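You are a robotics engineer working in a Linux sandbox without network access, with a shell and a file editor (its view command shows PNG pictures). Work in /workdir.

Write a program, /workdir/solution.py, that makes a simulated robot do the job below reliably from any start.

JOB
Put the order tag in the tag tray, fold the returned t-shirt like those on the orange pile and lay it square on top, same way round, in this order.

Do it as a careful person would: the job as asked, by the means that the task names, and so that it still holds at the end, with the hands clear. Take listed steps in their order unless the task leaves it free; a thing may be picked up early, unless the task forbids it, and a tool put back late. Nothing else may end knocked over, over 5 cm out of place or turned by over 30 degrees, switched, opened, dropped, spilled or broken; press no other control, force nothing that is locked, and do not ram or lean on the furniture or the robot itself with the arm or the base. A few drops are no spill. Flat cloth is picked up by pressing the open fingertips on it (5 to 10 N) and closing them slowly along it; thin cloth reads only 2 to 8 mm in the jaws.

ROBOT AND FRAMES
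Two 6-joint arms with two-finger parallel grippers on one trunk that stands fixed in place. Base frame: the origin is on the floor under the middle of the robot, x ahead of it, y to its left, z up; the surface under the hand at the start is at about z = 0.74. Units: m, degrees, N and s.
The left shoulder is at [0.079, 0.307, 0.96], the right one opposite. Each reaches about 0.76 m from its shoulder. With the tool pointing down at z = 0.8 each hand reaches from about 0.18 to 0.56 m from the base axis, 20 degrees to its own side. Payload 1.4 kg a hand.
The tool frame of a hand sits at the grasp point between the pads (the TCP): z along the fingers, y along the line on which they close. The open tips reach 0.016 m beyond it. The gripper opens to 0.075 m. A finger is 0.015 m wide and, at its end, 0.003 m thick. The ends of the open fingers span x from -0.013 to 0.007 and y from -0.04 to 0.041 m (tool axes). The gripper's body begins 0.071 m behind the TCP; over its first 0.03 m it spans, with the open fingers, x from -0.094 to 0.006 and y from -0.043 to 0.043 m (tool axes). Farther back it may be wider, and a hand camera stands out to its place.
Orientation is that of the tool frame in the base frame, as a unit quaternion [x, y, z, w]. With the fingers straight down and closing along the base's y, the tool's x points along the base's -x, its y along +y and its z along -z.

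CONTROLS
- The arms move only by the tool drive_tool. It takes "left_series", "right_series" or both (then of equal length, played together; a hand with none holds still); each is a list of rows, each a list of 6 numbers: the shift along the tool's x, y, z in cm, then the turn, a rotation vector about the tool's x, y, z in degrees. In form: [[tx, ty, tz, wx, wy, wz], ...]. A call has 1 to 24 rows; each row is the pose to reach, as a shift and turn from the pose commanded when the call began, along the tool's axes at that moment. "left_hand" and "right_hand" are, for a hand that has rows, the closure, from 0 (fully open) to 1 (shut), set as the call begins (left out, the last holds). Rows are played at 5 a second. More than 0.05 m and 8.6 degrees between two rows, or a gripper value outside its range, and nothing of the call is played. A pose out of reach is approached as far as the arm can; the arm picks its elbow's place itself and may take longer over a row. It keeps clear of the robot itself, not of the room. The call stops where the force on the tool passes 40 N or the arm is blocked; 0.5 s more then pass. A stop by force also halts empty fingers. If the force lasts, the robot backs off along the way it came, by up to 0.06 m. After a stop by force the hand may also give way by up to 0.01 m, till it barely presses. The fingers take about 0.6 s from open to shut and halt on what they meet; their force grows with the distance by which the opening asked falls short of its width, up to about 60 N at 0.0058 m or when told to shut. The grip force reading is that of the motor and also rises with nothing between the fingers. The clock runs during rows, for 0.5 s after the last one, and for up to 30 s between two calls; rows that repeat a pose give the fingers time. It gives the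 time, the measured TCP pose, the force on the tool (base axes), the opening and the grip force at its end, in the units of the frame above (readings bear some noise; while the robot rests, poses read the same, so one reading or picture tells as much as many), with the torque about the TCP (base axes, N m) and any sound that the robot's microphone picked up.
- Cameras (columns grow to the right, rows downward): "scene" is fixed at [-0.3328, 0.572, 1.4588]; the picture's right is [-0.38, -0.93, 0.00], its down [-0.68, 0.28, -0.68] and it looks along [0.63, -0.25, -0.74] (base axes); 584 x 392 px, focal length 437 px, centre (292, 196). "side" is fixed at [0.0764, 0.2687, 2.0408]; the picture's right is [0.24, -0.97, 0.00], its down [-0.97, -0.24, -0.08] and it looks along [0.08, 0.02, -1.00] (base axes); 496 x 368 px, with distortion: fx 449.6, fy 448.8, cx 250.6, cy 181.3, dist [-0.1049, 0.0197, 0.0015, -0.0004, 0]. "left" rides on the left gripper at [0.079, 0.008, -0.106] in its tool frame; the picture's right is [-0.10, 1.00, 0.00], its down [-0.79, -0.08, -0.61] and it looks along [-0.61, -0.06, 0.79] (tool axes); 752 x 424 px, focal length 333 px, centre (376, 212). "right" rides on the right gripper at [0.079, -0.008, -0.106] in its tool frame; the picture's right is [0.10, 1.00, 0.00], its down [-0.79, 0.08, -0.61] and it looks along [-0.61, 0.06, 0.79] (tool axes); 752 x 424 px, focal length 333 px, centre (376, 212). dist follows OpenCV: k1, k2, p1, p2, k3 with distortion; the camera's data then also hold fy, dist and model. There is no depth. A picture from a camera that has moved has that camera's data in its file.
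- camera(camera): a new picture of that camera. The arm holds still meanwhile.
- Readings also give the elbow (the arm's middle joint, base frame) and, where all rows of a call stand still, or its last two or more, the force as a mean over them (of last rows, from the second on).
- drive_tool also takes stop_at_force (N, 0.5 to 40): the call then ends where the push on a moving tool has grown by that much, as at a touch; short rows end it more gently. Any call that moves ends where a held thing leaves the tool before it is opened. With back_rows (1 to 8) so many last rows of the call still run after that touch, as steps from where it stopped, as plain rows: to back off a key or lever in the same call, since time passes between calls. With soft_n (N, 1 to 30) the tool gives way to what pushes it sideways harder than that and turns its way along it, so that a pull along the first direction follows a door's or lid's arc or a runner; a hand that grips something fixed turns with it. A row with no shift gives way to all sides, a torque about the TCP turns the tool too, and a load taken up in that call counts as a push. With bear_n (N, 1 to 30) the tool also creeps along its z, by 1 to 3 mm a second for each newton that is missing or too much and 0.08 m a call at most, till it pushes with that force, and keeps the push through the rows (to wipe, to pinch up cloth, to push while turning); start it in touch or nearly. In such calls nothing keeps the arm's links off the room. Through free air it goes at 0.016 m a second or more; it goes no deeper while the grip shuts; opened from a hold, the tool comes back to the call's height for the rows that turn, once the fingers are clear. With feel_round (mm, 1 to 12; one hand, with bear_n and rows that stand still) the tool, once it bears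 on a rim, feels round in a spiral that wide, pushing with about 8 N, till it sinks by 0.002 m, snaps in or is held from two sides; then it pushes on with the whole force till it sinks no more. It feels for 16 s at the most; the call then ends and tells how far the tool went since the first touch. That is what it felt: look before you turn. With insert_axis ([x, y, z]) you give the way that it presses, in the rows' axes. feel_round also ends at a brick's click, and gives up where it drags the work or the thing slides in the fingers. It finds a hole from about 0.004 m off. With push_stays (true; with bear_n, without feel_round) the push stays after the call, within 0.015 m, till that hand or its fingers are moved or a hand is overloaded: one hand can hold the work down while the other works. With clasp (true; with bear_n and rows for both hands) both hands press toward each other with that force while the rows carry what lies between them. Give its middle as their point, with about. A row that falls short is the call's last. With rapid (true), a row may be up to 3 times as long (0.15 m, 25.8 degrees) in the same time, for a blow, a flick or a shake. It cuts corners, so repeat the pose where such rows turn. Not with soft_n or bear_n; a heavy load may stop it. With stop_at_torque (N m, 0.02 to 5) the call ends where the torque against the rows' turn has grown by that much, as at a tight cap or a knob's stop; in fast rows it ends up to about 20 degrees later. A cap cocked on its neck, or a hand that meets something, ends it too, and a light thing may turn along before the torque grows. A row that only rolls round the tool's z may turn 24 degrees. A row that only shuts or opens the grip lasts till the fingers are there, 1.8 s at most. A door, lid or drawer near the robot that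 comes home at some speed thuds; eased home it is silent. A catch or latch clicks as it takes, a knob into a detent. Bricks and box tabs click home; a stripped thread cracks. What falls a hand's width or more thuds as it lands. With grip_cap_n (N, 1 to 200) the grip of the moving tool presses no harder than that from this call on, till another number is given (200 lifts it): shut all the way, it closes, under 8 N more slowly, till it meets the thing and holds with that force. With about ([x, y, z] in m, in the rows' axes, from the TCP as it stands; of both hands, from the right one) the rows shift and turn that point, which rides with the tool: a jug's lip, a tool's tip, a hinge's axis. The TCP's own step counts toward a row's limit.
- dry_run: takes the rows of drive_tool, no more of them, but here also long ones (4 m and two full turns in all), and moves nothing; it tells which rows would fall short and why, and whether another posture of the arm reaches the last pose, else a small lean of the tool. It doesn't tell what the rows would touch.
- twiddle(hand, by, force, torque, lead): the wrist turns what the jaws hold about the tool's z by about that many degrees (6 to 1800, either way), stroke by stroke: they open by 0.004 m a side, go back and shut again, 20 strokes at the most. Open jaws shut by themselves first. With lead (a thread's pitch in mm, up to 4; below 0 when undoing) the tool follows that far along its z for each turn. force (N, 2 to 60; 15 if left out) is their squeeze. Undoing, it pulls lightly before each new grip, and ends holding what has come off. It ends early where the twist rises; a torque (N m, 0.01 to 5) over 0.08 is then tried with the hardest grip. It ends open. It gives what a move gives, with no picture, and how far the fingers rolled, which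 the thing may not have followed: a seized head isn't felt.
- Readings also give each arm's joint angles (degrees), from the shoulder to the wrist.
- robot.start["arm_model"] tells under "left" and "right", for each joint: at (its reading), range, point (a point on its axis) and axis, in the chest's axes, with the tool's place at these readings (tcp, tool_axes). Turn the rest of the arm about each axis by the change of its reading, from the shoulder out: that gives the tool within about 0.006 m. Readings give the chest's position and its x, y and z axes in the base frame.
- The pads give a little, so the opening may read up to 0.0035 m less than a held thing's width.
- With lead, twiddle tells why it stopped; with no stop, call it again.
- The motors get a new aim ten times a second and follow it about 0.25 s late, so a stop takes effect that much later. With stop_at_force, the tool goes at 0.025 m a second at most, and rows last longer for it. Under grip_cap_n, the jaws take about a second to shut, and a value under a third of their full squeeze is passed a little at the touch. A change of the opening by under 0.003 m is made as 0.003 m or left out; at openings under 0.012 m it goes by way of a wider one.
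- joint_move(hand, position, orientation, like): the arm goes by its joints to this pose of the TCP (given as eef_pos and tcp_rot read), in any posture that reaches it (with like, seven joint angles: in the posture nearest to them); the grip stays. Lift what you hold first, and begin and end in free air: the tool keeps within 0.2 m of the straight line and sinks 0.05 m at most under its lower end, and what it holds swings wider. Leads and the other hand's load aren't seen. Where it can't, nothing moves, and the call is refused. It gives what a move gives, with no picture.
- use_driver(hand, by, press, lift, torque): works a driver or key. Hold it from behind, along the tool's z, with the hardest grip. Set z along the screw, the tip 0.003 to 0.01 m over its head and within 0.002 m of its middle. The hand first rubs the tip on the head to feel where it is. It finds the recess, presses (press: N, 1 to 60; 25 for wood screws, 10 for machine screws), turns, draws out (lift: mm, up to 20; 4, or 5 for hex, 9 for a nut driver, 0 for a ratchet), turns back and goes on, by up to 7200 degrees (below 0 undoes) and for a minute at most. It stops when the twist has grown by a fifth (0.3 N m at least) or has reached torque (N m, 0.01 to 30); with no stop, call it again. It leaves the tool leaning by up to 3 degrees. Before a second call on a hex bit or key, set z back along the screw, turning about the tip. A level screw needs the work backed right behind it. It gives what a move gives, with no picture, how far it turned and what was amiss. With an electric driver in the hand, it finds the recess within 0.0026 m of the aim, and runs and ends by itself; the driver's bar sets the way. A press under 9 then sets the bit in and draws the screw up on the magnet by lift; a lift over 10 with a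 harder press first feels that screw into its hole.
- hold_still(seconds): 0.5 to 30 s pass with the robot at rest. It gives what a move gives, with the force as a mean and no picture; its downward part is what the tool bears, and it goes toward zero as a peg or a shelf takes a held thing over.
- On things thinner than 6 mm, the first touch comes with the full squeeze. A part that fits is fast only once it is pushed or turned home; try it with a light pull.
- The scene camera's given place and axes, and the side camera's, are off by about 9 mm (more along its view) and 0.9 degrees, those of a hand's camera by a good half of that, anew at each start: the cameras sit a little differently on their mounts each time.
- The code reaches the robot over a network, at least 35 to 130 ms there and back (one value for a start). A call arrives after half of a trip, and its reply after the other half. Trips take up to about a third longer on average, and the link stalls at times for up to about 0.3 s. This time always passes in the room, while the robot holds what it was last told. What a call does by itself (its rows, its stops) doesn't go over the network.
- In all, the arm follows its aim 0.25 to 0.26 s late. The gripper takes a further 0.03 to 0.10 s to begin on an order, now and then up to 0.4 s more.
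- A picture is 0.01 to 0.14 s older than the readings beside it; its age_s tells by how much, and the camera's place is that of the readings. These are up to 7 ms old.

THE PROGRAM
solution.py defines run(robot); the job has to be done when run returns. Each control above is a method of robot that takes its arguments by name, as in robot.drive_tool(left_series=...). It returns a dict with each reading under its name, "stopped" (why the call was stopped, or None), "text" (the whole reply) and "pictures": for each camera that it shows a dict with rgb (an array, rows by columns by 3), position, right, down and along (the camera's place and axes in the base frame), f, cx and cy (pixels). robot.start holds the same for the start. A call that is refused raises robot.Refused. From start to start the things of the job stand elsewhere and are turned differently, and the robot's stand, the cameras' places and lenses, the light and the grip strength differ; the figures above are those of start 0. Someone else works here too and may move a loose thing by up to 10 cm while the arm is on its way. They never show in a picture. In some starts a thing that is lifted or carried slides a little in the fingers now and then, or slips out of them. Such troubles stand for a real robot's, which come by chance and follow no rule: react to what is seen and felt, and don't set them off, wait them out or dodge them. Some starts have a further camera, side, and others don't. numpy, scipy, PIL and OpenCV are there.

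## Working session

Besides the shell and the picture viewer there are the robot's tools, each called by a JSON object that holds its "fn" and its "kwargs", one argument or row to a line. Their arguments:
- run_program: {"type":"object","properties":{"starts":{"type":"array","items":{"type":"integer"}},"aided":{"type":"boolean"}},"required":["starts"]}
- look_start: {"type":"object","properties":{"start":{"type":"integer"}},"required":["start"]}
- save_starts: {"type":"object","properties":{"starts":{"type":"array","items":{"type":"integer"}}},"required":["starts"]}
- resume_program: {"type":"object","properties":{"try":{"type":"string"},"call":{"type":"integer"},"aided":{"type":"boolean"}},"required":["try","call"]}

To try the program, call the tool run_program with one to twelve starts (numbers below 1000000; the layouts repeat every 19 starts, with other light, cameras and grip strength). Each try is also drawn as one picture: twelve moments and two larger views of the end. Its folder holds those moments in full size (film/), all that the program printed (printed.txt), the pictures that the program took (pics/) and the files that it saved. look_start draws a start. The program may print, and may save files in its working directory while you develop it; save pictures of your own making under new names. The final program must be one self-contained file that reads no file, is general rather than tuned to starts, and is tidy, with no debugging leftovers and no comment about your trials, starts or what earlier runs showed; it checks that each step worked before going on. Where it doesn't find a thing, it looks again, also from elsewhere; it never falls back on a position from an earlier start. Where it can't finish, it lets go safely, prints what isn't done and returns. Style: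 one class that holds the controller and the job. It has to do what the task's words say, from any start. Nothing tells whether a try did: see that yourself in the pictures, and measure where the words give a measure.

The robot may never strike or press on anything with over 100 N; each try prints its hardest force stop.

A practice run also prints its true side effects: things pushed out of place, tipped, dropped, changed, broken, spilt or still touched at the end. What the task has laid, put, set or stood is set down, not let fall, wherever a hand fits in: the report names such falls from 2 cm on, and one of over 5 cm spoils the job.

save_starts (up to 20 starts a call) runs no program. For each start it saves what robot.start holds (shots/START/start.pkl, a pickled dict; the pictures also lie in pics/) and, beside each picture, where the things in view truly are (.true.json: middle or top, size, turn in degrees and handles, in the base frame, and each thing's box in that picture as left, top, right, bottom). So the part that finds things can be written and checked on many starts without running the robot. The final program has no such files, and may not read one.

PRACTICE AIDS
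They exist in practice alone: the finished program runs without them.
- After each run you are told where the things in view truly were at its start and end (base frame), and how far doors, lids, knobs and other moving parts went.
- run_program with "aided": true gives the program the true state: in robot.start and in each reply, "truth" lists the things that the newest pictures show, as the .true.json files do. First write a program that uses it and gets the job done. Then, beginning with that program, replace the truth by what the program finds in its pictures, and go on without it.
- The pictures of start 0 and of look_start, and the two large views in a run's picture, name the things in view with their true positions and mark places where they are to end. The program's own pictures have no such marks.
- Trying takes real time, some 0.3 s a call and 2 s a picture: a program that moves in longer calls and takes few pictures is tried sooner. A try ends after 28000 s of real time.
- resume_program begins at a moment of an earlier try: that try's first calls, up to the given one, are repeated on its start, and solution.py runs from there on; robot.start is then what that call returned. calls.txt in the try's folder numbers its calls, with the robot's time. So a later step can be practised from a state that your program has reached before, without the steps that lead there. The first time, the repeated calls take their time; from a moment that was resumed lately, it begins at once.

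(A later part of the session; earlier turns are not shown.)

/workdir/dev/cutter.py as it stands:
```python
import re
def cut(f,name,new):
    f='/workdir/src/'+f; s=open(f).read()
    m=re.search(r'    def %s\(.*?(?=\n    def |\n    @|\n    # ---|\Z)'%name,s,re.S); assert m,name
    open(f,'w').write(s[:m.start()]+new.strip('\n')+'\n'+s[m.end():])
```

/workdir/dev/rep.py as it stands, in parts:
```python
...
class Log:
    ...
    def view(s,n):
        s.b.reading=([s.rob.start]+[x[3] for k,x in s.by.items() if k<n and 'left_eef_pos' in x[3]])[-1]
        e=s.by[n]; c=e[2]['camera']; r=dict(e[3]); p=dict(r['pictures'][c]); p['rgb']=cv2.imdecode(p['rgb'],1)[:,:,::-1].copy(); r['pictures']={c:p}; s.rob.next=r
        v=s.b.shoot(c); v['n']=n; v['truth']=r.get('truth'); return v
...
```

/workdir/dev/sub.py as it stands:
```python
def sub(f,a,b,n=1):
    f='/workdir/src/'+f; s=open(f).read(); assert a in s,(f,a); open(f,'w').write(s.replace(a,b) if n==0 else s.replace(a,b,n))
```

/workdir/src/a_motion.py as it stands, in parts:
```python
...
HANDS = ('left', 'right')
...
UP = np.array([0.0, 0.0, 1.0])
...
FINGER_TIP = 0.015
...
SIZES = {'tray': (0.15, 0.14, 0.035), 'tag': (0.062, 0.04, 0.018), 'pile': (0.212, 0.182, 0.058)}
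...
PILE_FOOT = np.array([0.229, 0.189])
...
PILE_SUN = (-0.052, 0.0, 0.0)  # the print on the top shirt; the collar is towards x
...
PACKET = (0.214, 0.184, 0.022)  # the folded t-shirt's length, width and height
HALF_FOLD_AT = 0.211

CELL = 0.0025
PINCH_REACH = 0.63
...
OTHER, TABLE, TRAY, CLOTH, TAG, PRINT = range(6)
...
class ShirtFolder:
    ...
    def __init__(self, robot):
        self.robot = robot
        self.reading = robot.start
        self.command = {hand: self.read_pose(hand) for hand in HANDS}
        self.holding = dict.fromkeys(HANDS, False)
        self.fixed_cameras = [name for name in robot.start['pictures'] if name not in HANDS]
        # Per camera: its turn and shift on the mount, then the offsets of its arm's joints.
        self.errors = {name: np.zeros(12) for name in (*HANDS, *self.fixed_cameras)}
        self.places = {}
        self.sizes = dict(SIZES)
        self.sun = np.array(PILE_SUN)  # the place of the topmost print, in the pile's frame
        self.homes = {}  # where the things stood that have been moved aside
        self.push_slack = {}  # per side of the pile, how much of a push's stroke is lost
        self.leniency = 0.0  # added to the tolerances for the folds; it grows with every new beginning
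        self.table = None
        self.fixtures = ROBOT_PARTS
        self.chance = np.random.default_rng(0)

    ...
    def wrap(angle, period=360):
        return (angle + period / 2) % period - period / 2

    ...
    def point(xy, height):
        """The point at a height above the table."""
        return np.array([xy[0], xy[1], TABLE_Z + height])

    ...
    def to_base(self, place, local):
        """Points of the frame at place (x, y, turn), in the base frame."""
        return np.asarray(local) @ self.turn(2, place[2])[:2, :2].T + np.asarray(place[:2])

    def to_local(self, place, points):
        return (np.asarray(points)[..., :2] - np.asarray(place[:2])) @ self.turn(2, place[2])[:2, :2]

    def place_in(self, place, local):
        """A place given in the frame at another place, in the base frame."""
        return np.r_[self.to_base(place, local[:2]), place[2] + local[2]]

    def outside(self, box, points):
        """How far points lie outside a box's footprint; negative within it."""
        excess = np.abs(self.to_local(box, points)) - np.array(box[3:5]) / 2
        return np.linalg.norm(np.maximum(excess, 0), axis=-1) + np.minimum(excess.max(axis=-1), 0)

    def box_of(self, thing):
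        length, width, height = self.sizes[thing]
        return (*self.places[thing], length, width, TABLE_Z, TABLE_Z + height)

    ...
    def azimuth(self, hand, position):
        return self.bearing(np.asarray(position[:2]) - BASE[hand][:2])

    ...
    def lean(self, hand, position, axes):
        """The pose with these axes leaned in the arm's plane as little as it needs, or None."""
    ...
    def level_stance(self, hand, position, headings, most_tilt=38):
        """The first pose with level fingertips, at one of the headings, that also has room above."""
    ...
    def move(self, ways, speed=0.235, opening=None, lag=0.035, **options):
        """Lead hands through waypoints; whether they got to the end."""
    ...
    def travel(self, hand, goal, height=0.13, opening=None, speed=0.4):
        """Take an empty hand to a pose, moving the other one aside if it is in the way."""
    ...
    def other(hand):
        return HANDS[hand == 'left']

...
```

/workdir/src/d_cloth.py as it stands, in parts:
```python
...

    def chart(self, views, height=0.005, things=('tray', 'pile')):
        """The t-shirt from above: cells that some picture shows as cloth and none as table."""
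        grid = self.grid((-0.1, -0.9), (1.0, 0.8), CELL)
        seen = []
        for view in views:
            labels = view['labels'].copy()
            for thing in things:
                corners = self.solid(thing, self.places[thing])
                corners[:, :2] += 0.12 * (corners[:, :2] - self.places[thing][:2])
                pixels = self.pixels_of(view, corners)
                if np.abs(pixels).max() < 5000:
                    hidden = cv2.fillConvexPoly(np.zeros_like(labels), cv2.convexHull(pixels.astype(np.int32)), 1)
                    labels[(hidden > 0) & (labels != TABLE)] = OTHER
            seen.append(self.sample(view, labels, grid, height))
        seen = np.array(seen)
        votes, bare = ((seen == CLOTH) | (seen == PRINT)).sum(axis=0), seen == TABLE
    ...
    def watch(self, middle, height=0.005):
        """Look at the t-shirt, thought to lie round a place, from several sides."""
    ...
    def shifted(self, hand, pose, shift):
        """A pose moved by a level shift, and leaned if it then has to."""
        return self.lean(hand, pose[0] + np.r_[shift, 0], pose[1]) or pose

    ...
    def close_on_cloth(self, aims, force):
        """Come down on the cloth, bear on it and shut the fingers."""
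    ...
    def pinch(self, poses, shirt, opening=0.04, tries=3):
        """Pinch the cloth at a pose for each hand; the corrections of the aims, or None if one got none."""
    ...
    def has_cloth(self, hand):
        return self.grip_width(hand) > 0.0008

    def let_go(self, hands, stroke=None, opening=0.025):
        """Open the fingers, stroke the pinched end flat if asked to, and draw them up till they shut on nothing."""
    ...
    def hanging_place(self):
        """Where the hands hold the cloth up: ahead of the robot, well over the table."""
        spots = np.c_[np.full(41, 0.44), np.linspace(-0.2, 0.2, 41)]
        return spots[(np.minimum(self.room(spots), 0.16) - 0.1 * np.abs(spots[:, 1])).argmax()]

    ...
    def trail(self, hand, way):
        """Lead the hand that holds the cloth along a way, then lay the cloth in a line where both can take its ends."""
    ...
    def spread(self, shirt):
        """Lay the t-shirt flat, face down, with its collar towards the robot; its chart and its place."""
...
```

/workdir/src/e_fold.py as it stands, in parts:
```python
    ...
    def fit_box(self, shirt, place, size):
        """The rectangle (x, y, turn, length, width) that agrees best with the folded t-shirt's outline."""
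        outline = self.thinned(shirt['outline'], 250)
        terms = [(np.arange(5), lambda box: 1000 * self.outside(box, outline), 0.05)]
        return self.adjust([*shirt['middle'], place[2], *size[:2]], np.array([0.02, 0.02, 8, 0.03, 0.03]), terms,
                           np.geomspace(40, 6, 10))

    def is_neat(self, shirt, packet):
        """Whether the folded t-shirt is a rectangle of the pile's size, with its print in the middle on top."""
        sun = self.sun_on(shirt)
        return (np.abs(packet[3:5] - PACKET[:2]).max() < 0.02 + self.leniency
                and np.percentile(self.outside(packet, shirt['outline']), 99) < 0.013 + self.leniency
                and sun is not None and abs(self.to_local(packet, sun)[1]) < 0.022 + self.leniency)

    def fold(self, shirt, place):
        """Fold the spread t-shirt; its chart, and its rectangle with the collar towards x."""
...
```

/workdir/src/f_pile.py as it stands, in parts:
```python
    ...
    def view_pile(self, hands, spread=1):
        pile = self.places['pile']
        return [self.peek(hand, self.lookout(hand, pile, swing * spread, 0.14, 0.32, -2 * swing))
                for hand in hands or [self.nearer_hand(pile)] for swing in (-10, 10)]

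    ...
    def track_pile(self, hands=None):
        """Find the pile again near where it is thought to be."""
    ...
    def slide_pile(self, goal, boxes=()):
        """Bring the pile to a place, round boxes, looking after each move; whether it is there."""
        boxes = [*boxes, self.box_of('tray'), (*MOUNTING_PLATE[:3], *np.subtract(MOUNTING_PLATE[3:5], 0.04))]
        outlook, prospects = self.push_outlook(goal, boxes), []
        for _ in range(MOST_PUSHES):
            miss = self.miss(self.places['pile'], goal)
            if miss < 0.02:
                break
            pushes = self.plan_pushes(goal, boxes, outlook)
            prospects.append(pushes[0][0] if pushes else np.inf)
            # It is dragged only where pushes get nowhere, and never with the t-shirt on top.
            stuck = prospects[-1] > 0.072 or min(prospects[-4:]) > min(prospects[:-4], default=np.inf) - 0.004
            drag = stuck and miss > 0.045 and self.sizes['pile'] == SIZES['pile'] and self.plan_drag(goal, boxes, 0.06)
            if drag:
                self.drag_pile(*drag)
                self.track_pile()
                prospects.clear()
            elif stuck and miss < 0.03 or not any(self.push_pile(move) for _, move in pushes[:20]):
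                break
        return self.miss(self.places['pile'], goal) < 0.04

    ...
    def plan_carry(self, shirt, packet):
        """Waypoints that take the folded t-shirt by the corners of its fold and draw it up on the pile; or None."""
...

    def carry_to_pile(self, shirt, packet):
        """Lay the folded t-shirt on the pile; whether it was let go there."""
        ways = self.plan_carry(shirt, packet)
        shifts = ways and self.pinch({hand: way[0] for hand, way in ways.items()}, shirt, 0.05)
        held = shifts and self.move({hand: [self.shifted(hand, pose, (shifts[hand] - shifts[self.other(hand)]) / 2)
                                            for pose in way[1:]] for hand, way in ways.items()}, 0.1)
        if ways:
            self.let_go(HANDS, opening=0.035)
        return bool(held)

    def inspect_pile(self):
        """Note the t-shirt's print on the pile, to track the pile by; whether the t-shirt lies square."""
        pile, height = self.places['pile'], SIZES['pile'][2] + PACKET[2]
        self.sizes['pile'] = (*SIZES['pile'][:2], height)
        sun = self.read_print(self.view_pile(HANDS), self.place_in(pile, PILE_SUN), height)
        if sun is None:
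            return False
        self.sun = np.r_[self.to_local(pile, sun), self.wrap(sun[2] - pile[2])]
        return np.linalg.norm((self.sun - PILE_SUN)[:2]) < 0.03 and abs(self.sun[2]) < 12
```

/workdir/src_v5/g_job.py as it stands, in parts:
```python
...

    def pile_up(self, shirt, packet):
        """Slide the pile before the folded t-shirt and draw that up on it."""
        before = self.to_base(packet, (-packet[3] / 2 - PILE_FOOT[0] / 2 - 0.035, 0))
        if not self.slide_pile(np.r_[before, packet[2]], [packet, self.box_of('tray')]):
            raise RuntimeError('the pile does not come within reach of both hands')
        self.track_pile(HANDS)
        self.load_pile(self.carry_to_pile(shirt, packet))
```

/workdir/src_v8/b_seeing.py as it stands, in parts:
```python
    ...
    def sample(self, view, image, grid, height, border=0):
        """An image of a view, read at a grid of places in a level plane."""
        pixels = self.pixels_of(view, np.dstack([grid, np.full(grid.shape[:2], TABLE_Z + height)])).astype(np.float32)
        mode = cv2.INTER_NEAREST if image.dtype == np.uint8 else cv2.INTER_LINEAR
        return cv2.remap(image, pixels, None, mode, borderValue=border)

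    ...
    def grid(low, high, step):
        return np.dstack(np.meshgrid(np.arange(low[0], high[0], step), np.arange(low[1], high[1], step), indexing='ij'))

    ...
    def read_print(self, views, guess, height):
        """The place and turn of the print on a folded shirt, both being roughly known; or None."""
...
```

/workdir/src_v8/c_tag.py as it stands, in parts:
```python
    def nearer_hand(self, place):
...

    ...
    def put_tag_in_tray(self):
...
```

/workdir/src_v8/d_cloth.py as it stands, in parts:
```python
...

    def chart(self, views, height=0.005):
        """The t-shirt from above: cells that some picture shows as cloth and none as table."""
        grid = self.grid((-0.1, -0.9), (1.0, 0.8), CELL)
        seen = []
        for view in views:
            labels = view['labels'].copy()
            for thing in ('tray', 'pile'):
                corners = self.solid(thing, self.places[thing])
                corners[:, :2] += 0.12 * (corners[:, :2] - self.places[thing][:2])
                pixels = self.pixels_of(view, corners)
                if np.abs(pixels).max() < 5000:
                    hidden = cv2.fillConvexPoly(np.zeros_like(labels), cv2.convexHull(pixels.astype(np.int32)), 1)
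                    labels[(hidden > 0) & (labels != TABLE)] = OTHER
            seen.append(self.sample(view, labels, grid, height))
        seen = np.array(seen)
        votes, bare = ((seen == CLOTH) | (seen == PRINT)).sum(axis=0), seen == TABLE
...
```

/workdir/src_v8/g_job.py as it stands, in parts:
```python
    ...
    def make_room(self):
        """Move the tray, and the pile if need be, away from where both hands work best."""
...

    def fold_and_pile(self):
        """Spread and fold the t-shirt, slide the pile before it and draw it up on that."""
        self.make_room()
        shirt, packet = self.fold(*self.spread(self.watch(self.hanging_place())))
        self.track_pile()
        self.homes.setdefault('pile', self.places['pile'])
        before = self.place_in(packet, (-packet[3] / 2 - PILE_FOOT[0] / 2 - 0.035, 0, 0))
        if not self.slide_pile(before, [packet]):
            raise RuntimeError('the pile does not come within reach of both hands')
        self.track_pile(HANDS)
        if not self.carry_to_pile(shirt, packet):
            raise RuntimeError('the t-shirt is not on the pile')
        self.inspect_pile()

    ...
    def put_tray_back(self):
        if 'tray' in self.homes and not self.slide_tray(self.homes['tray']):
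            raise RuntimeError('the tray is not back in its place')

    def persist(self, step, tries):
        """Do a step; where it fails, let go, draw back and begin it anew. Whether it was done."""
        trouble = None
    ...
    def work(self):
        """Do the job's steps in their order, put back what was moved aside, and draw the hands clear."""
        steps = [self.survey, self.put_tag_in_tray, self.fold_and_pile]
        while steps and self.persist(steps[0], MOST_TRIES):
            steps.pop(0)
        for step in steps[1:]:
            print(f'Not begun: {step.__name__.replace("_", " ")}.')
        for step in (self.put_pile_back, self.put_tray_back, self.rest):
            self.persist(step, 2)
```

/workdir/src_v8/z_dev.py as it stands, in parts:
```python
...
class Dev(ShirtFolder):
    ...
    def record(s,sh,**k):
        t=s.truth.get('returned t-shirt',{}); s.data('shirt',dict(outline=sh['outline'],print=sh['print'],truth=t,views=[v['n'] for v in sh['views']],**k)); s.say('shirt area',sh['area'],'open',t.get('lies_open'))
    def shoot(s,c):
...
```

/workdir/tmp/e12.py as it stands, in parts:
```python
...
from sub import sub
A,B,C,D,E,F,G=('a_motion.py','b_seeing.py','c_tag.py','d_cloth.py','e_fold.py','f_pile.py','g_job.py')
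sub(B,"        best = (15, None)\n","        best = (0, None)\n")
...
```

View /workdir/tmp/m.png

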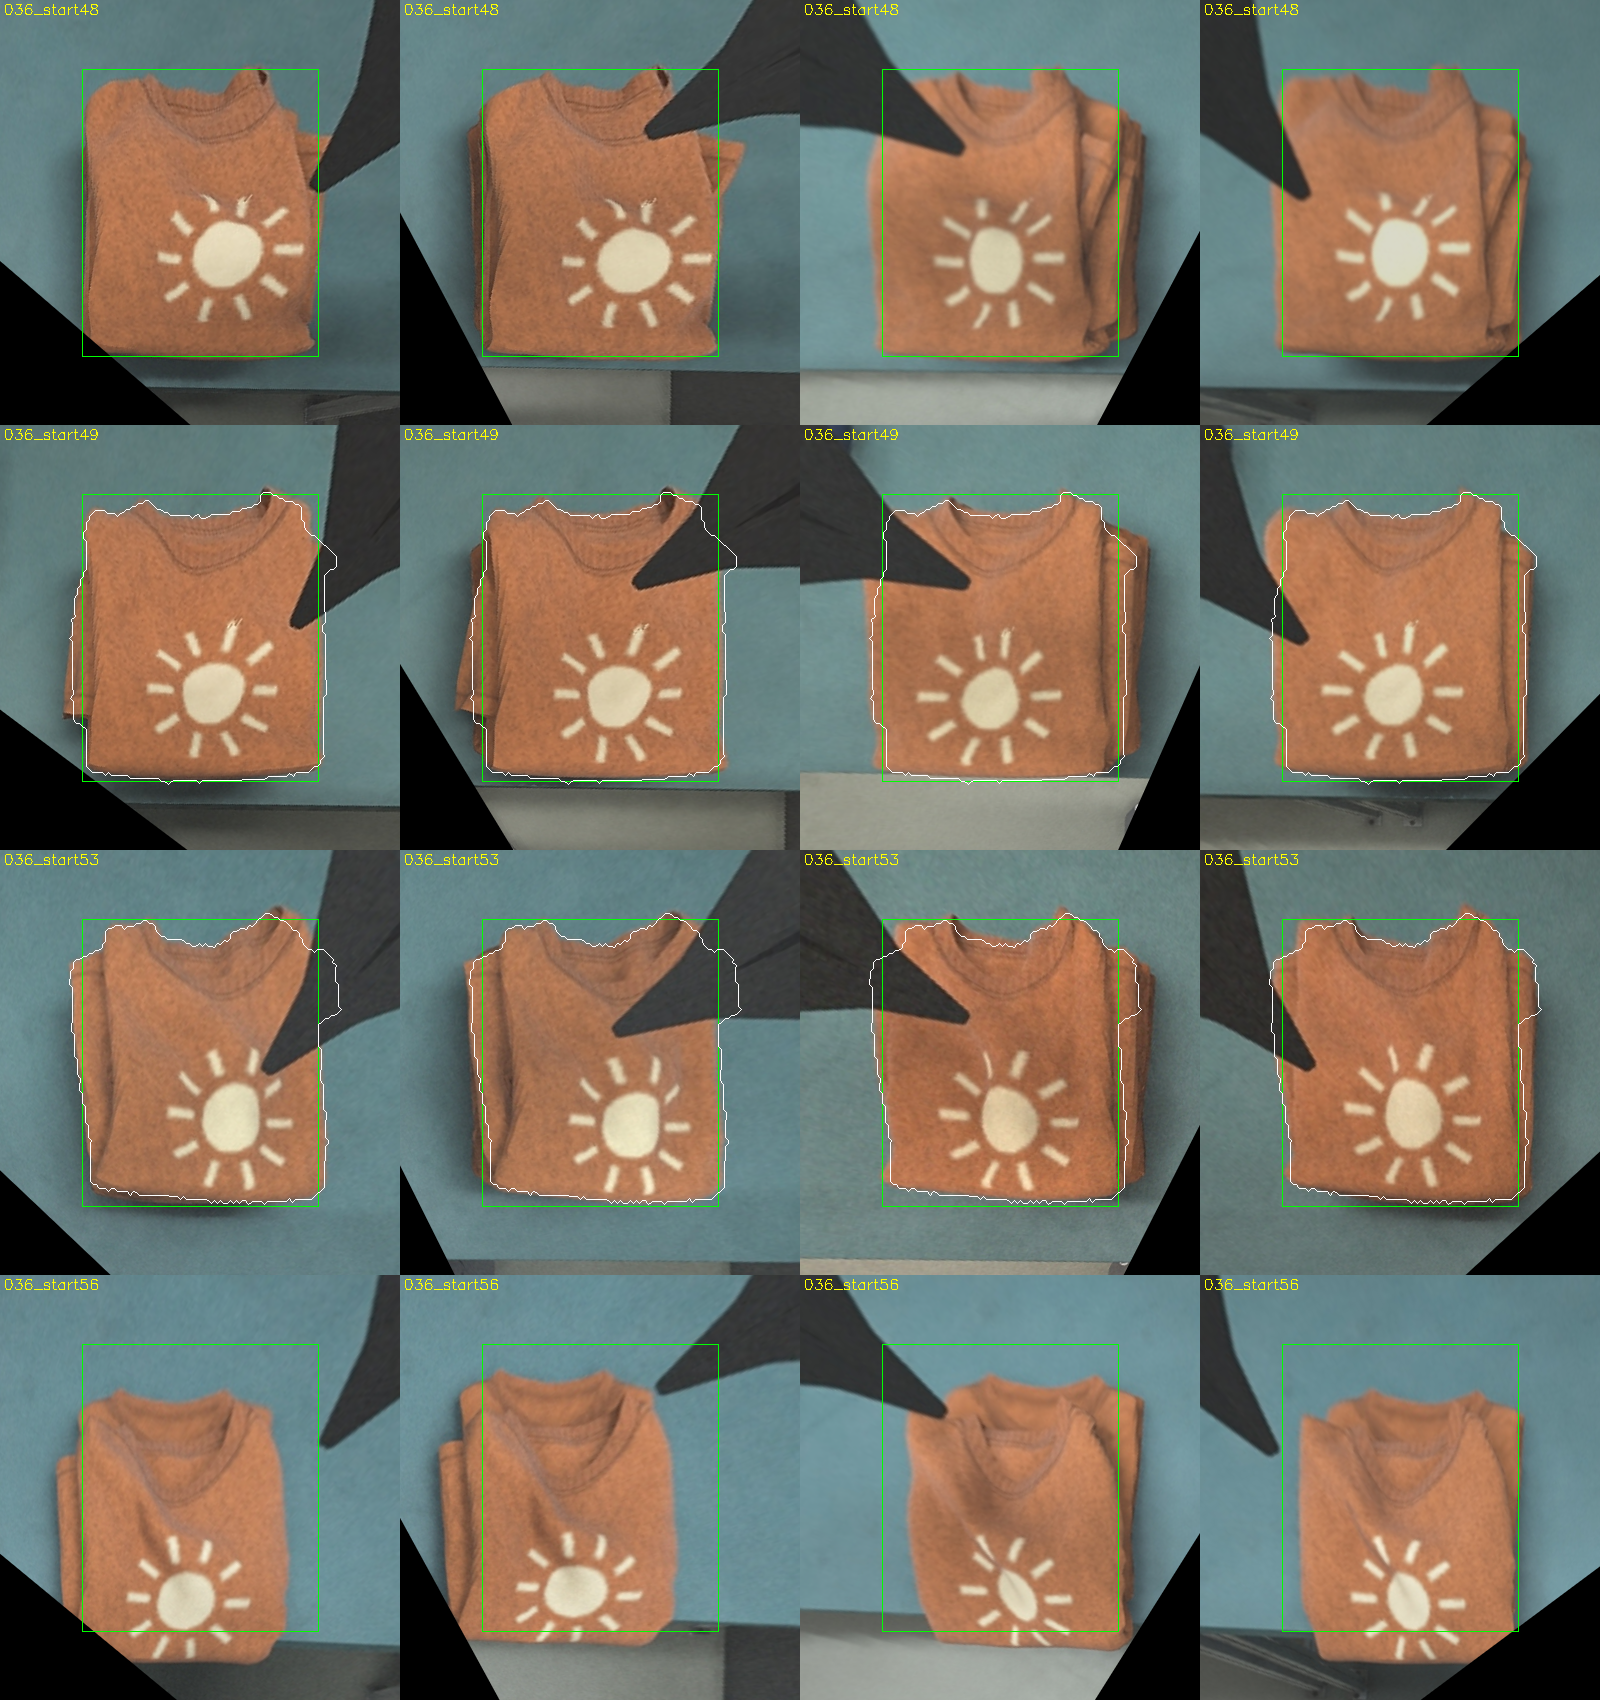

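```bash
cd /workdir/dev && python - <<'E'
from sub import sub
from cutter import cut
sub('d_cloth.py',"def chart(self, views, height=0.005, things=('tray', 'pile')):","def chart(self, views, height=0.005):")
sub('d_cloth.py',"""            for thing in things:
                corners""","""            for thing in ('tray', 'pile'):
                corners""")
cut('f_pile.py','carry_to_pile','''
    def carry_to_pile(self, shirt, packet):
        """Lay the folded t-shirt on the pile; False if the fingers got no hold of it."""
        ways = self.plan_carry(shirt, packet)
        if ways is None:
            raise RuntimeError('the folded t-shirt is out of reach')
        shifts = self.pinch({hand: way[0] for hand, way in ways.items()}, shirt, 0.05)
        if shifts:
            self.sizes['pile'] = LOADED_PILE
            if not self.move({hand: [self.shifted(hand, pose, (shifts[hand] - shifts[self.other(hand)]) / 2)
                                     for pose in way[1:]] for hand, way in ways.items()}, 0.1):
                raise RuntimeError('the t-shirt has slipped on its way to the pile')
        self.let_go(HANDS, opening=0.035)
        return bool(shifts)
''')
cut('f_pile.py','inspect_pile','''
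    def inspect_pile(self):
        """Note the t-shirt's print on the pile, to track the pile by; whether the t-shirt lies square."""
        pile, views = self.places['pile'], self.view_pile(HANDS)
        local = self.grid((-0.17, -0.15), (0.17, 0.15), CELL)
        seen = np.array([self.sample(view, view['labels'], self.to_base(pile, local), LOADED_PILE[2]) for view in views])
        cloth = local[((seen == CLOTH).sum(axis=0) > 2) & ~(seen == TABLE).any(axis=0)]
        overhang = (self.outside((0, 0, 0, *PILE_FOOT), cloth) > 0.018 + self.leniency).sum() * CELL ** 2
        printed = np.vstack([local[labels == PRINT] for labels in seen])
        if len(printed) * CELL ** 2 < 0.001 * len(views):
            return False
        self.sun = np.r_[np.median(printed, axis=0), 0.0]
        sun = self.read_print(views, self.place_in(pile, self.sun), LOADED_PILE[2])
        if sun is not None:
            self.sun = np.r_[self.to_local(pile, sun), self.wrap(sun[2] - pile[2])]
        return (np.abs(self.sun - PILE_SUN) < (0.028 + self.leniency, 0.026 + self.leniency, 13)).all() and overhang < 3e-4

    def take_off_pile(self):
        """Lift a t-shirt that lies badly on the pile off it again."""
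        for spot in self.to_base(self.places['pile'], [(-0.02, 0.0), (0.06, 0.0), (0.0, 0.05), (0.0, -0.05)]):
            hand = self.nearer_hand(spot)
            pose = self.level_stance(hand, self.point(spot, LOADED_PILE[2] + FINGER_TIP),
                                     self.azimuth(hand, spot) + np.array([0, -30, 30]))
            if pose:
                self.travel(hand, self.lean(hand, pose[0] + 0.04 * UP, pose[1]), 0.17, 0.05)
                self.close_on_cloth({hand: pose}, 7)
                if self.has_cloth(hand):
                    self.trail(hand, [(spot, 0.2), (spot, 0.48)])
                    break
                self.let_go([hand])
        self.sizes['pile'], self.sun = SIZES['pile'], np.array(PILE_SUN)
''')
sub('a_motion.py',"HALF_FOLD_AT = 0.211\n","HALF_FOLD_AT = 0.211\nLOADED_PILE = (*SIZES['pile'][:2], SIZES['pile'][2] + PACKET[2])\n")
sub('f_pile.py',"self.sizes['pile'] == SIZES['pile'] and self.plan_drag","self.sizes['pile'] != LOADED_PILE and self.plan_drag")
cut('g_job.py','fold_and_pile','''
    def pile_up(self, shirt, packet):
        """Slide the pile before the folded t-shirt and draw that up on it."""
        self.track_pile()
        self.homes.setdefault('pile', self.places['pile'])
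        for _ in range(3):
            before = self.place_in(packet, (-packet[3] / 2 - PILE_FOOT[0] / 2 - 0.035, 0, 0))
            if not self.slide_pile(before, [packet]):
                raise RuntimeError('the pile does not come within reach of both hands')
            self.track_pile(HANDS)
            if self.carry_to_pile(shirt, packet):
                if self.inspect_pile():
                    return
                break
            shirt = self.watch(packet[:2], 0.012)
            packet = self.fit_box(shirt, packet, PACKET)
            if not self.is_neat(shirt, packet):
                break
        raise RuntimeError('the t-shirt does not lie square on the pile')

    def fold_and_pile(self):
        """Spread, fold and pile the t-shirt, from wherever it lies."""
        self.leniency = next(self.leniencies)
        if self.sizes['pile'] == LOADED_PILE:
            self.take_off_pile()
        self.make_room()
        self.pile_up(*self.fold(*self.spread(self.watch(self.hanging_place()))))
''')
sub('a_motion.py',"""        self.leniency = 0.0  # added to the tolerances for the folds; it grows with every new beginning
""","""        self.leniencies = itertools.count(0.0, 0.003)
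        self.leniency = 0.0  # added to the tolerances for the folds; it grows with every new beginning
""")
sub('g_job.py',"for step in (self.put_pile_back, self.put_tray_back, self.rest):","for step in (self.put_pile_back, self.put_tray_back, self.rest):")
sub('g_job.py',"""            raise RuntimeError('the tray is not back in its place')
""","""            raise RuntimeError('the tray is not back in its place')
        if 'tray' in self.homes and self.outside(self.box_of('tray'), self.places['tag']) > 0:
            self.put_tag_in_tray()
""")
E
cd .. && ./mk.sh src/x11.py && cd dev && OMP_NUM_THREADS=1 python ../tmp/t33.py
```

```text
1 [ 0.66 -0.14 20.  ] [ 0.44 -0.16] {'tray': array([  0.46,  -0.66, 154.  ]), 'pile': array([  0.177,  -0.623, -12.   ])}
   0.42 0.33 None [ 0.35 -0.36 30.  ] [0.24, 0.24, 0.22, 0.21, 0.16, 0.13, 0.14, 0.17]
   0.3 0.25 None [ 0.39 -0.39 45.  ] [0.13, 0.13, 0.12, 0.09, 0.07, 0.06, 0.05, 0.09]
   0.35 0.34 left [ 0.37 -0.32 30.  ] [0.21, 0.21, 0.21, 0.2, 0.17, 0.13, 0.13, 0.16]
   0.35 -0.34 right [ 0.63 -0.14 -7.5 ] [0.21, 0.2, 0.19, 0.2, 0.2, 0.21, 0.22, 0.22]
   0.35 0.34 right [  0.35  -0.12 -15.  ] [0.25, 0.25, 0.23, 0.22, 0.21, 0.2, 0.19, 0.19]
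   0.35 -0.34 left [ 0.62 -0.19 30.  ] [0.07, 0.08, 0.11, 0.13, 0.16, 0.19, 0.19, 0.19]
6 [ 0.66 -0.14 20.  ] [ 0.44 -0.2 ] {'tray': array([ 0.44, -0.68, 47.  ]), 'pile': array([  0.092,  -0.699, -58.   ])}
   0.42 0.33 None [ 0.37 -0.38 37.5 ] [0.22, 0.21, 0.2, 0.17, 0.12, 0.1, 0.13, 0.16]
   0.3 0.25 None [ 0.41 -0.4  52.5 ] [0.1, 0.11, 0.1, 0.07, 0.05, 0.05, 0.04, 0.06]
   0.35 0.34 left [ 0.38 -0.38 37.5 ] [0.18, 0.19, 0.18, 0.17, 0.12, 0.09, 0.11, 0.1]
   0.35 -0.34 right [ 0.63 -0.14 -7.5 ] [0.21, 0.2, 0.19, 0.2, 0.2, 0.21, 0.22, 0.22]
   0.35 0.34 right [  0.38  -0.1  -15.  ] [None, 0.25, 0.23, 0.22, 0.21, 0.2, 0.19, 0.19]
   0.35 -0.34 left [ 0.6  -0.25 30.  ] [0.04, 0.05, 0.08, 0.1, 0.13, 0.17, 0.2, 0.2]
0 [  0.66   0.14 -20.  ] [0.44 0.1 ] {'tray': array([  0.163,   0.573, -45.   ]), 'pile': array([ 0.46,  0.64, 21.  ])}
   0.42 0.33 None [  0.34   0.32 -30.  ] [0.26, 0.26, 0.23, 0.22, 0.17, 0.14, 0.15, 0.18]
   0.3 0.25 None [  0.35   0.34 -30.  ] [0.17, 0.17, 0.17, 0.14, 0.11, 0.12, 0.13, 0.16]
   0.35 0.34 left [ 0.35  0.09 15.  ] [0.25, 0.24, 0.23, 0.22, 0.2, 0.19, 0.19, 0.19]
   0.35 -0.34 right [  0.62   0.11 -30.  ] [0.11, 0.12, 0.13, 0.15, 0.18, 0.18, 0.18, 0.18]
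   0.35 0.34 right [  0.37   0.25 -30.  ] [0.22, 0.21, 0.2, 0.19, 0.18, 0.15, 0.15, 0.16]
   0.35 -0.34 left [0.63 0.14 7.5 ] [0.21, 0.2, 0.2, 0.2, 0.2, 0.21, 0.22, 0.22]
7 [  0.66   0.14 -20.  ] [0.44 0.12] {'tray': array([  0.163,   0.573, -45.   ]), 'pile': array([ 0.44,  0.68, 77.  ])}
   0.42 0.33 None [  0.34   0.34 -30.  ] [0.25, 0.25, 0.23, 0.21, 0.16, 0.13, 0.17, 0.17]
   0.3 0.25 None [  0.36   0.36 -37.5 ] [0.16, 0.16, 0.14, 0.11, 0.08, 0.08, 0.12, 0.16]
   0.35 0.34 left [ 0.35  0.1  15.  ] [0.25, 0.24, 0.23, 0.22, 0.21, 0.19, 0.19, 0.19]
   0.35 -0.34 right [  0.62   0.14 -30.  ] [0.1, 0.11, 0.12, 0.14, 0.18, 0.19, 0.19, 0.19]
   0.35 0.34 right [  0.37   0.28 -30.  ] [0.21, 0.22, 0.2, 0.19, 0.18, 0.14, 0.14, 0.14]
   0.35 -0.34 left [0.63 0.14 7.5 ] [0.21, 0.2, 0.2, 0.2, 0.2, 0.21, 0.22, 0.22]
```

View /workdir/tmp/m.png

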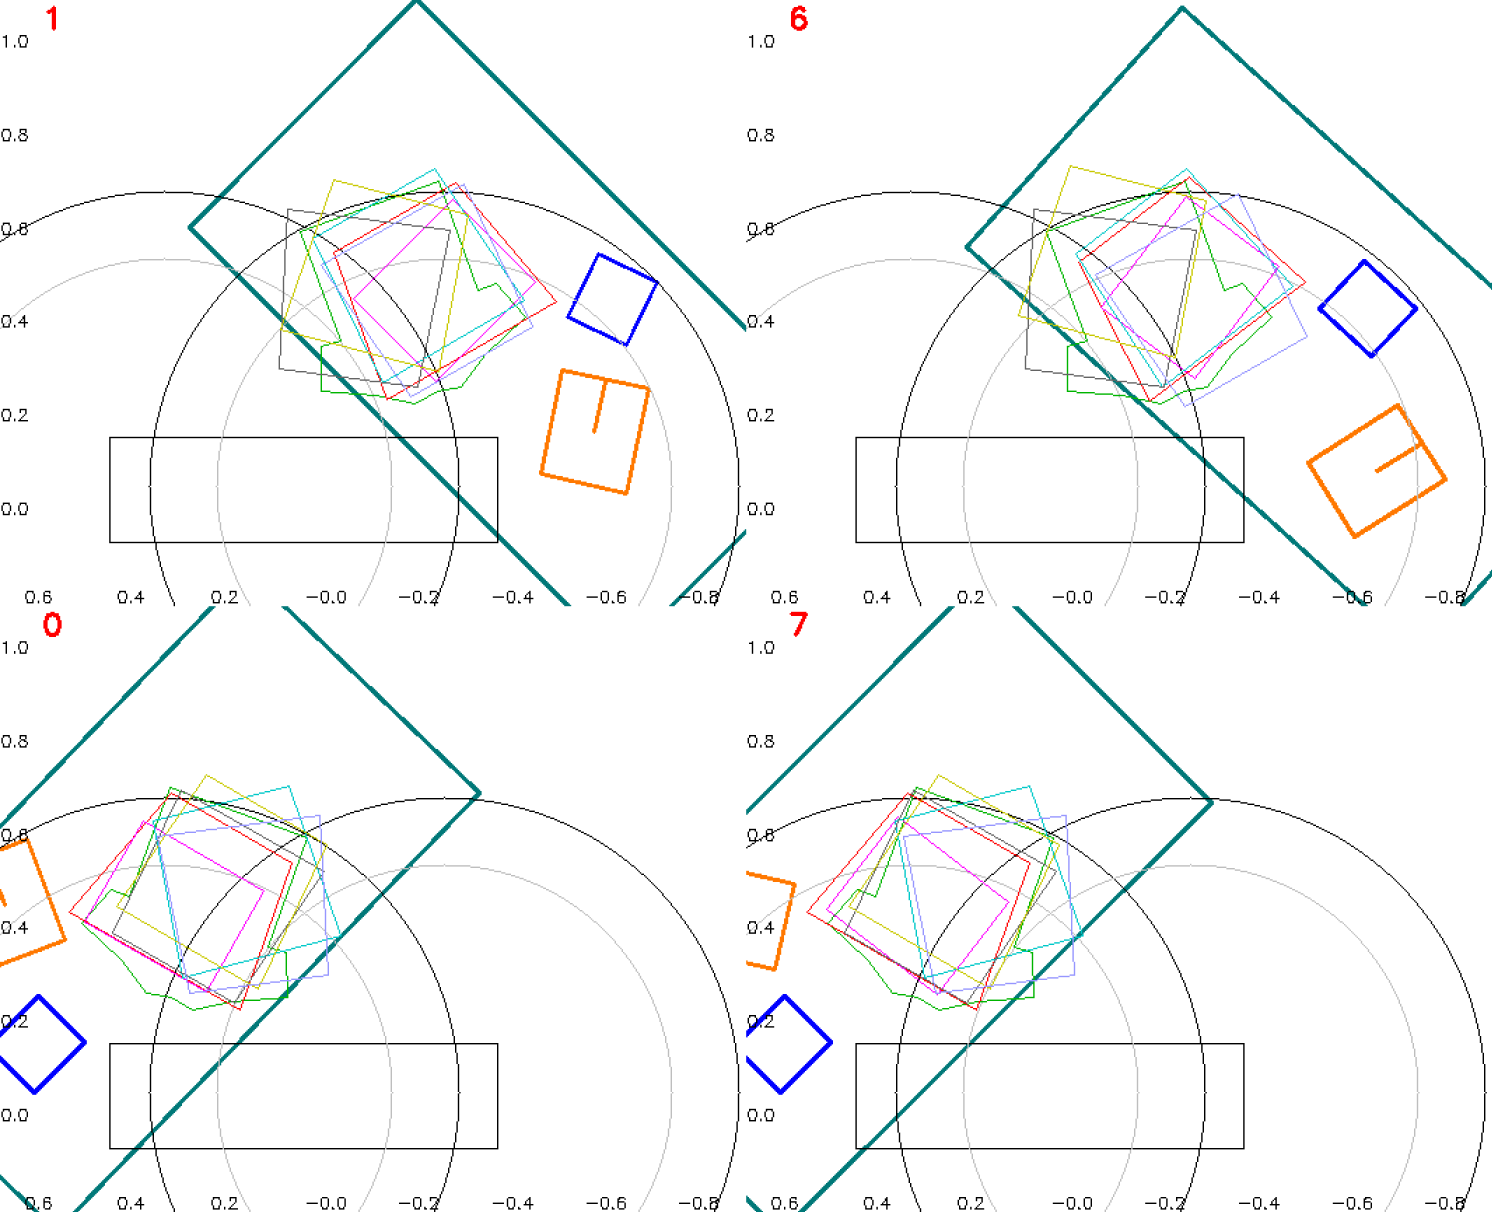

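```bash
cd /workdir && for s in 38 39 44 45; do echo == $s; grep -v "pinch \|pile guess\|^  \|^$" runs/036_start$s/trace.txt | sed 's/t=[0-9/]* //' | cut -c1-150 | awk '{printf "%s | ", $0} END{print ""}' | sed 's/shirt area/A/g; s/  */ /g' | cut -c1-2600; done
```

```text
== 38
[0] STEP survey | [49] STEP put_tag_in_tray | [77] STEP fold_and_pile | [101] A 0.033 open 0.22 | [101] pile to [ 0.46 0.66 22.975] | [129] drag left [0.582 0.129 0.812] [0.538 0.448 0.813] tilt [22, 14, 10, 8, 10] [10, 15, 17, 21, 20, 18, 24, 15, 19, 19, 15, 15, 17, 18, 6] | [137] STOP stopped in row 2 (left hand): the force on the tool passed its limit at 41 N (the readings are from after the stop); the commanded pose is | [137] SHORT left cmd [0.586 0.149 0.753] read [0.59 0.149 0.8 ] 4.192 [-3.8, -0.2, 14.2] | [146] SHORT left cmd [0.588 0.262 0.754] read [0.622 0.251 0.783] 10.449 [-1.7, -8.9, 22.2] | [147] SHORT left cmd [0.621 0.221 0.883] read [0.605 0.234 0.839] 11.909 [-0.8, 0.1, -1.0] | [154] SHORT left cmd [0.619 0.215 0.751] read [0.636 0.222 0.787] 9.279 [-5.0, -1.5, 17.3] | [155] SHORT left cmd [0.636 0.191 0.886] read [0.631 0.192 0.846] 10.066 [0.7, -0.1, -0.6] | [162] SHORT left cmd [0.619 0.214 0.751] read [0.637 0.22 0.787] 8.931 [-3.4, -1.3, 17.4] | [163] SHORT left cmd [0.637 0.189 0.886] read [0.631 0.189 0.847] 9.735 [0.5, 0.2, -0.9] | [170] SHORT left cmd [0.618 0.214 0.751] read [0.634 0.221 0.787] 9.034 [-6.1, -2.0, 19.7] | [171] SHORT left cmd [0.635 0.191 0.886] read [0.629 0.191 0.846] 9.516 [2.5, -0.8, -1.0] | [178] SHORT left cmd [0.62 0.214 0.751] read [0.635 0.22 0.784] 7.443 [-6.5, -2.7, 17.2] | [187] SHORT left cmd [0.598 0.339 0.751] read [0.641 0.324 0.774] 11.384 [1.6, -6.4, 14.0] | [188] SHORT left cmd [0.641 0.294 0.873] read [0.621 0.306 0.828] 13.264 [0.1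, -0.2, -1.4] | [200] FAILED RuntimeError('the pile is not to be seen') | [200] SETDOWN {'left': False, 'right': False} | [202] STEP fold_and_pile | [238] A 0.036 open 0.22 | [238] pile to [ 0.46 0.66 18.38] | [238] SLID False [ 0.223 -0.44 0. ] | [262] A 0.036 open 0.22 | [262] grasp None | [262] fetch | [268] EMPTY ['left'] | [274] EMPTY ['left'] | [280] EMPTY ['left'] | [282] SETDOWN {'left': True, 'right': False} | [283] STOP stopped in row 1 (left hand): the force on the tool changed by as much as was asked; the commanded pose now lies on the row's line, as far | [283] SHORT left cmd [0.553 0.443 0.764] read [0.553 0.446 0.773] 0.34 [0.7, 1.6, 4.9] | [310] A 0.034 open 0.22 | [310] grasp None | [310] fetch | [316] EMPTY ['left'] | [322] EMPTY ['left'] | [328] EMPTY ['left'] | [330] SETDOWN {'left': True, 'right': False} | [331] STOP stopped in row 1 (left hand): the force on the tool changed by as much as was asked; the commanded pose now lies on the row's line, as far | [331] SHORT left cmd [0.556 0.433 0.764] read [0.558 0.432 0.774] 0.078 [-4.5, -1.0, 3.
== 39
[0] STEP survey | [49] STEP put_tag_in_tray | [77] STEP fold_and_pile | [85] tray from [ 6.05000e-01 -1.13000e-01 1.56212e+02] to [ 0.48 -0.64 156.212] | [102] TRAY True [ 0.479 -0.645 155.756] [0.455, -0.656, 0.757] 153.0 | [126] A 0.031 open 0.22 | [126] grasp None | [126] fetch | [149] A 0.041 open 0.29 | [149] grasp any | [162] width 0.393 | [162] lay 0.393 [ 0.42 -0.41 45. ] 0.25 | [165] SHORT left cmd [ 0.255 -0.287 0.761] read [ 0.291 -0.278 0.784] 14.826 [3.5, -2.8, 1.4] | [165] SETDOWN {'left': True, 'right': True} | [169] SHORT left cmd [ 0.291 -0.277 0.837] read [ 0.281 -0.267 0.793] 5.683 [1.2, -2.4, -1.2] | [169] SHORT right cmd [ 0.541 -0.564 0.825] read [ 0.554 -0.545 0.79 ] 4.134 [-0.4, -0.1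, -1.8] | [199] A 0.065 open 0.44 | [199] grasp ('sleeve', 'sleeve', False) | [212] width 0.418 | [212] lay 0.418 [ 0.35 -0.36 30. ] 0.33 | [243] A 0.073 open 0.49 | [243] grasp ('sleeve', 'hem', True) | [252] STOP stopped in row 13 (left hand): the held thing left the tool; the commanded pose is now the measured one | [252] SHORT left cmd [ 0.422 -0.109 1.105] read [ 0.314 -0.242 0.813] 32.432 [-0.2, -0.4, 0.5] | [252] SHORT right cmd [ 0.444 -0.342 1.094] read [ 0.511 -0.384 0.806] 41.096 [-1.0, -0.5, 0.3] | [252] width None | [252] SETDOWN {'left': True, 'right': True} | [281] A 0.059 open 0.41 | [281] grasp any | [294] width 0.349 | [294] lay 0.349 [ 0.4 -0.4 45. ] 0.25 | [300] SHORT left cmd [ 0.247 -0.286 0.837] read [ 0.264 -0.3 0.775] 52.442 [2.2, -5.8, 0.9] | [300] SHORT right cmd [ 0.488 -0.553 0.826] read [ 0.487 -0.551 0.764] 0.91 [-0.8, 1.7, -0.7] | [330] A 0.086 open 0.57 | [330] grasp any | [343] width 0.458 | [343] lay 0.458 [ 0.37 -0.37 37.5 ] 0.33 | [343] SETDOWN {'left': True, 'right': True} | [343] lay 0.447 [ 0.42 -0.39 52.5 ] 0.2 | [348] STOP stopped in row 2 (left hand): the force on the tool passed its limit at 40 N (the readings are from after the stop); the commanded pose is | [348] SHORT left cmd [ 0.201 -0.287 0.76 ] read [ 0.215 -0.281 0.771] 0.812 [0.3, 0.5, 1.3] | [348] SHORT right cmd [ 0.563 -0.561 0.754] read [ 0.579 -0.554 0.762] 3.133 [-3.6, 1.4, 0.7] | [363] A 0.086 open 0.57 | [363] grasp ('hem', 'hem', True) | [376] width 0.29 | [376] lay 0.29 [ 0.66 -0.14 20. ] -0.42 | [395] A 0.13 open 0.83 | [395] FLAT [ 6.94000e-01 -1.37000e-01 2.00974e+02] | [419] A 0.114 open 0.74 | [443] A 0.103 open 0.67 | [469] A 0.073 open 0.48 | [469] STRIP | [481] A 0.072 open 0.48 | [481] PACKET False [ 0.506 -0.205 17.549 0.385 0.185] out 0.019 sun None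 | [493] A 0.072 open 0.48 | [493] PACKET False [ 0.506 -0.206 17.925 0.384 0.184]
== 44
[0] STEP survey | [45] STEP put_tag_in_tray | [73] STEP fold_and_pile | [81] tray from [ 0.62 -0.138 46.123] to [ 0.44 -0.68 46.123] | [98] TRAY True [ 0.44 -0.68 46.28] [0.434, -0.675, 0.757] 46.0 | [122] A 0.03 open 0.22 | [122] grasp None | [122] fetch | [145] A 0.048 open 0.34 | [145] grasp any | [158] width 0.404 | [158] lay 0.404 [ 0.45 -0.43 60. ] 0.25 | [189] A 0.073 open 0.49 | [189] grasp None | [189] fetch | [212] A 0.05 open 0.34 | [212] grasp any | [226] width 0.52 | [226] lay 0.52 [ 0.46 -0.45 60. ] 0.25 | [226] SETDOWN {'left': True, 'right': True} | [226] lay 0.45 [ 0.46 -0.39 60. ] 0.2 | [246] A 0.086 open 0.57 | [246] grasp ('sleeve', 'sleeve', False) | [259] width 0.448 | [259] lay 0.448 [ 0.37 -0.42 37.5 ] 0.33 | [259] SETDOWN {'left': True, 'right': True} | [259] lay 0.438 [ 0.46 -0.39 60. ] 0.2 | [279] A 0.084 open 0.55 | [279] grasp ('hem', 'sleeve', True) | [291] width 0.283 | [291] lay 0.283 [ 0.36 -0.38 37.5 ] 0.33 | [310] A 0.115 open 0.76 | [310] grasp ('hem', 'hem', True) | [322] width 0.287 | [322] lay 0.287 [ 0.66 -0.14 20. ] -0.42 | [341] A 0.122 open 0.79 | [341] grasp ('sleeve', 'sleeve', False) | [353] width 0.378 | [353] lay 0.378 [ 0.38 -0.4 37.5 ] 0.33 | [372] A 0.117 open 0.77 | [372] FAILED line 2025, in logged | <run_path>.Budget | [372] Traceback (most recent call last): | <run_path>.Budget | [372] end | 
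== 45
[0] STEP survey | [49] STEP put_tag_in_tray | [77] STEP fold_and_pile | [101] A 0.033 open 0.22 | [101] pile to [ 0.4 0.72 256.544] | [153] drag left [0.552 0.114 0.812] [0.565 0.412 0.813] tilt [16, 12, 10, 10, 14] [8, 12, 18, 21, 22, 23, 22, 21, 20, 20, 22, 20, 22, 22, 20, 23, 21, | [178] drag left [0.569 0.375 0.813] [0.339 0.711 0.813] tilt [14, 4, 0, 0, 8] [5, 12, 18, 18, 22, 20, 24, 20, 21, 21, 23, 23, 24, 22, 23, 27, 6] | [206] drag left [0.504 0.471 0.813] [0.391 0.669 0.813] tilt [4, 2, 2, 4, 8] [3, 9, 15, 21, 22, 21, 16, 18, 18, 15, 4] | [213] SHORT left cmd [0.495 0.441 0.749] read [0.481 0.459 0.784] 10.899 [-1.7, -3.7, 18.8] | [215] SHORT left cmd [0.325 0.435 1.062] read [0.31 0.446 1.018] 8.47 [2.2, 1.1, 0.6] | [242] STOP stopped in row 5 (left hand): the force on the tool passed its limit at 40 N (the readings are from after the stop); the commanded pose is | [242] SHORT left cmd [0.467 0.511 0.753] read [0.507 0.432 0.766] 3.085 [-2.3, 0.2, 1.1] | [251] STOP stopped in row 4 (left hand): the force on the tool passed its limit at 40 N (the readings are from after the stop); the commanded pose is | [251] SHORT left cmd [0.435 0.543 0.757] read [0.502 0.458 0.785] 2.597 [4.3, -3.3, 7.5] | [259] SHORT left cmd [0.529 0.499 0.751] read [0.52 0.515 0.786] 10.226 [-1.8, -6.4, 23.5] | [260] SHORT left cmd [0.533 0.487 0.886] read [0.533 0.489 0.849] 10.288 [2.6, 0.2, -0.9] | [267] SHORT left cmd [0.518 0.49 0.752] read [0.511 0.504 0.785] 8.648 [-1.4, -5.9, 21.8] | [268] SHORT left cmd [0.521 0.475 0.884] read [0.522 0.475 0.849] 8.969 [2.6, 0.9, -1.9] | [276] SHORT left cmd [0.436 0.57 0.758] read [0.45 0.583 0.79 ] 8.457 [3.5, -11.1, 23.8] | [277] SHORT left cmd [0.472 0.562 0.889] read [0.46 0.564 0.854] 8.737 [-0.1, -0.6, -1.0] | [293] SHORT left cmd [0.518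 0.549 0.751] read [0.511 0.557 0.786] 8.878 [1.3, -11.5, 21.6] | [294] SHORT left cmd [0.527 0.531 0.886] read [0.523 0.537 0.852] 8.974 [4.5, 1.1, -0.1] | [302] STOP stopped in row 3 (left hand): the force on the tool passed its limit at 40 N (the readings are from after the stop); the commanded pose is | [302] SHORT left cmd [0.464 0.676 0.762] read [0.566 0.587 0.8 ] 7.817 [-0.6, -3.3, 7.7] | [310] SHORT left cmd [0.557 0.571 0.759] read [0.552 0.58 0.792] 8.959 [-3.9, -16.5, 25.7] | [311] SHORT left cmd [0.571 0.556 0.892] read [0.57 0.562 0.852] 9.709 [-0.3, -0.6, -1.7] | [318] SHORT left cmd [0.557 0.572 0.759] read [0.556 0.579 0.793] 8.466 [-6.7, -16.4, 25.4] | [319] SHORT left cmd [0.575 0.556 0.892] read [0.574 0.562 0.856] 8.959 [3.1, 1.0, -1.5] | [326] STOP stopped in row 2 (l
```

```bash
cd /workdir/dev && OMP_NUM_THREADS=1 python seq.py 036 39,44 0:11 0.0042 0.75; cat seq.py | head -40
```

```text
"""seq.py run [starts]: one row per try of the charted shirt at each look"""
from rep import *
def panel(L,d,pins=(),res=0.0022,size=0.72,centre=None):
    b=L.b; c=(d['outline'].min(0)+d['outline'].max(0))/2 if centre is None else np.array(centre); G=b.grid(c-size/2,c+size/2,res)[::-1,::-1]; A=0; W=1e-6
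    for n in d['views']:
        v=L.view(n); lab=b.sample(v,cv2.erode((v['labels']!=0).astype('u1')|cv2.dilate((v['labels']==3).astype('u1'),np.ones((5,5))),np.ones((3,3))),G,d.get('h',.005))
        e=b.eye(v)[0]; D=np.linalg.norm(G-e[:2],axis=2); h=e[2]-.74; w=lab*(v['focal'][0]*h/(D*D+h*h)/1000)**6*(h*h/(D*D+h*h))**2
        A=A+w[...,None]*b.sample(v,v['rgb'],G,d.get('h',.005))[:,:,::-1]; W=W+w
    im=A/W[...,None]; im=np.ascontiguousarray(np.clip(im*190/np.percentile(im[...,2],97),0,255).astype('u1'))
    px=lambda p:(int((c[1]+size/2-p[1])/res),int((c[0]+size/2-p[0])/res))
    for k,col in(('outline',(255,255,255)),('model',(0,255,0))):
        if d.get(k) is not None and (k!='outline' or OUT): cv2.polylines(im,[np.array([px(p) for p in d[k]])],True,col,1)
    t=d['truth']
    if t:
        for k,p in enumerate(t['own_corners']+[t['neck']]): cv2.circle(im,px(p),2,(255,0,255),-1); cv2.putText(im,'0123n'[k],px(p),0,.5,(0,255,255))
    for h,p in pins: cv2.drawMarker(im,px(p),(255,0,0) if h=='left' else (0,0,255),1,10,2)
    cv2.putText(im,f"{L.name} #{d['views'][-1]} {t.get('lies_open','')} {np.round(c,2)} {d.get('tag','')}",(2,12),0,.42,(255,255,255)); return im
OUT=os.environ.get('OUT')
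def panels(d,**k):
    L=Log(d,-1); L.name=d.split('start')[-1]; T=[]
    for i,(n,tag,x) in enumerate(L.data):
        if tag!='shirt': continue
        pins=[]
        for m,t,y in L.data[i+1:]:
            if t=='shirt': break
            if t=='pinch': pins+=list(y.items())
        T.append(lambda x=x,pins=pins:panel(L,x,pins,**k))
    return T
if __name__=='__main__':
    ds=[f'/workdir/runs/{sys.argv[1]}_start{s}' for s in sys.argv[2].split(',')] if len(sys.argv)>2 and sys.argv[2]!='-' else sorted(glob.glob(f'/workdir/runs/{sys.argv[1]}_start*'))
    sl=eval('slice(%s)'%sys.argv[3]) if len(sys.argv)>3 else slice(None)
    res=float(sys.argv[4]) if len(sys.argv)>4 else 0.0022; size=float(sys.argv[5]) if len(sys.argv)>5 else 0.7
    R=[[f() for f in panels(d,res=res,size=size)[sl]] for d in ds]; R=[r for r in R if r]; cols=int(1920/R[0][0].shape[1]); n=max(map(len,R))
    n=min(cols,n) if n*2>cols else n
    T=[t for r in R for t in r+[0*r[0]]*(-len(r)%n)]; save(T,min(len(T),cols//n*n))Traceback (most recent call last):
  File "/workdir/dev/seq.py", line 31, in <module>
    sl=eval('slice(%s)'%sys.argv[3]) if len(sys.argv)>3 else slice(None)
       ~~~~^^^^^^^^^^^^^^^^^^^^^^^^^
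  File "<string>", line 1
    slice(0:11)
           ^
SyntaxError: invalid syntax
```

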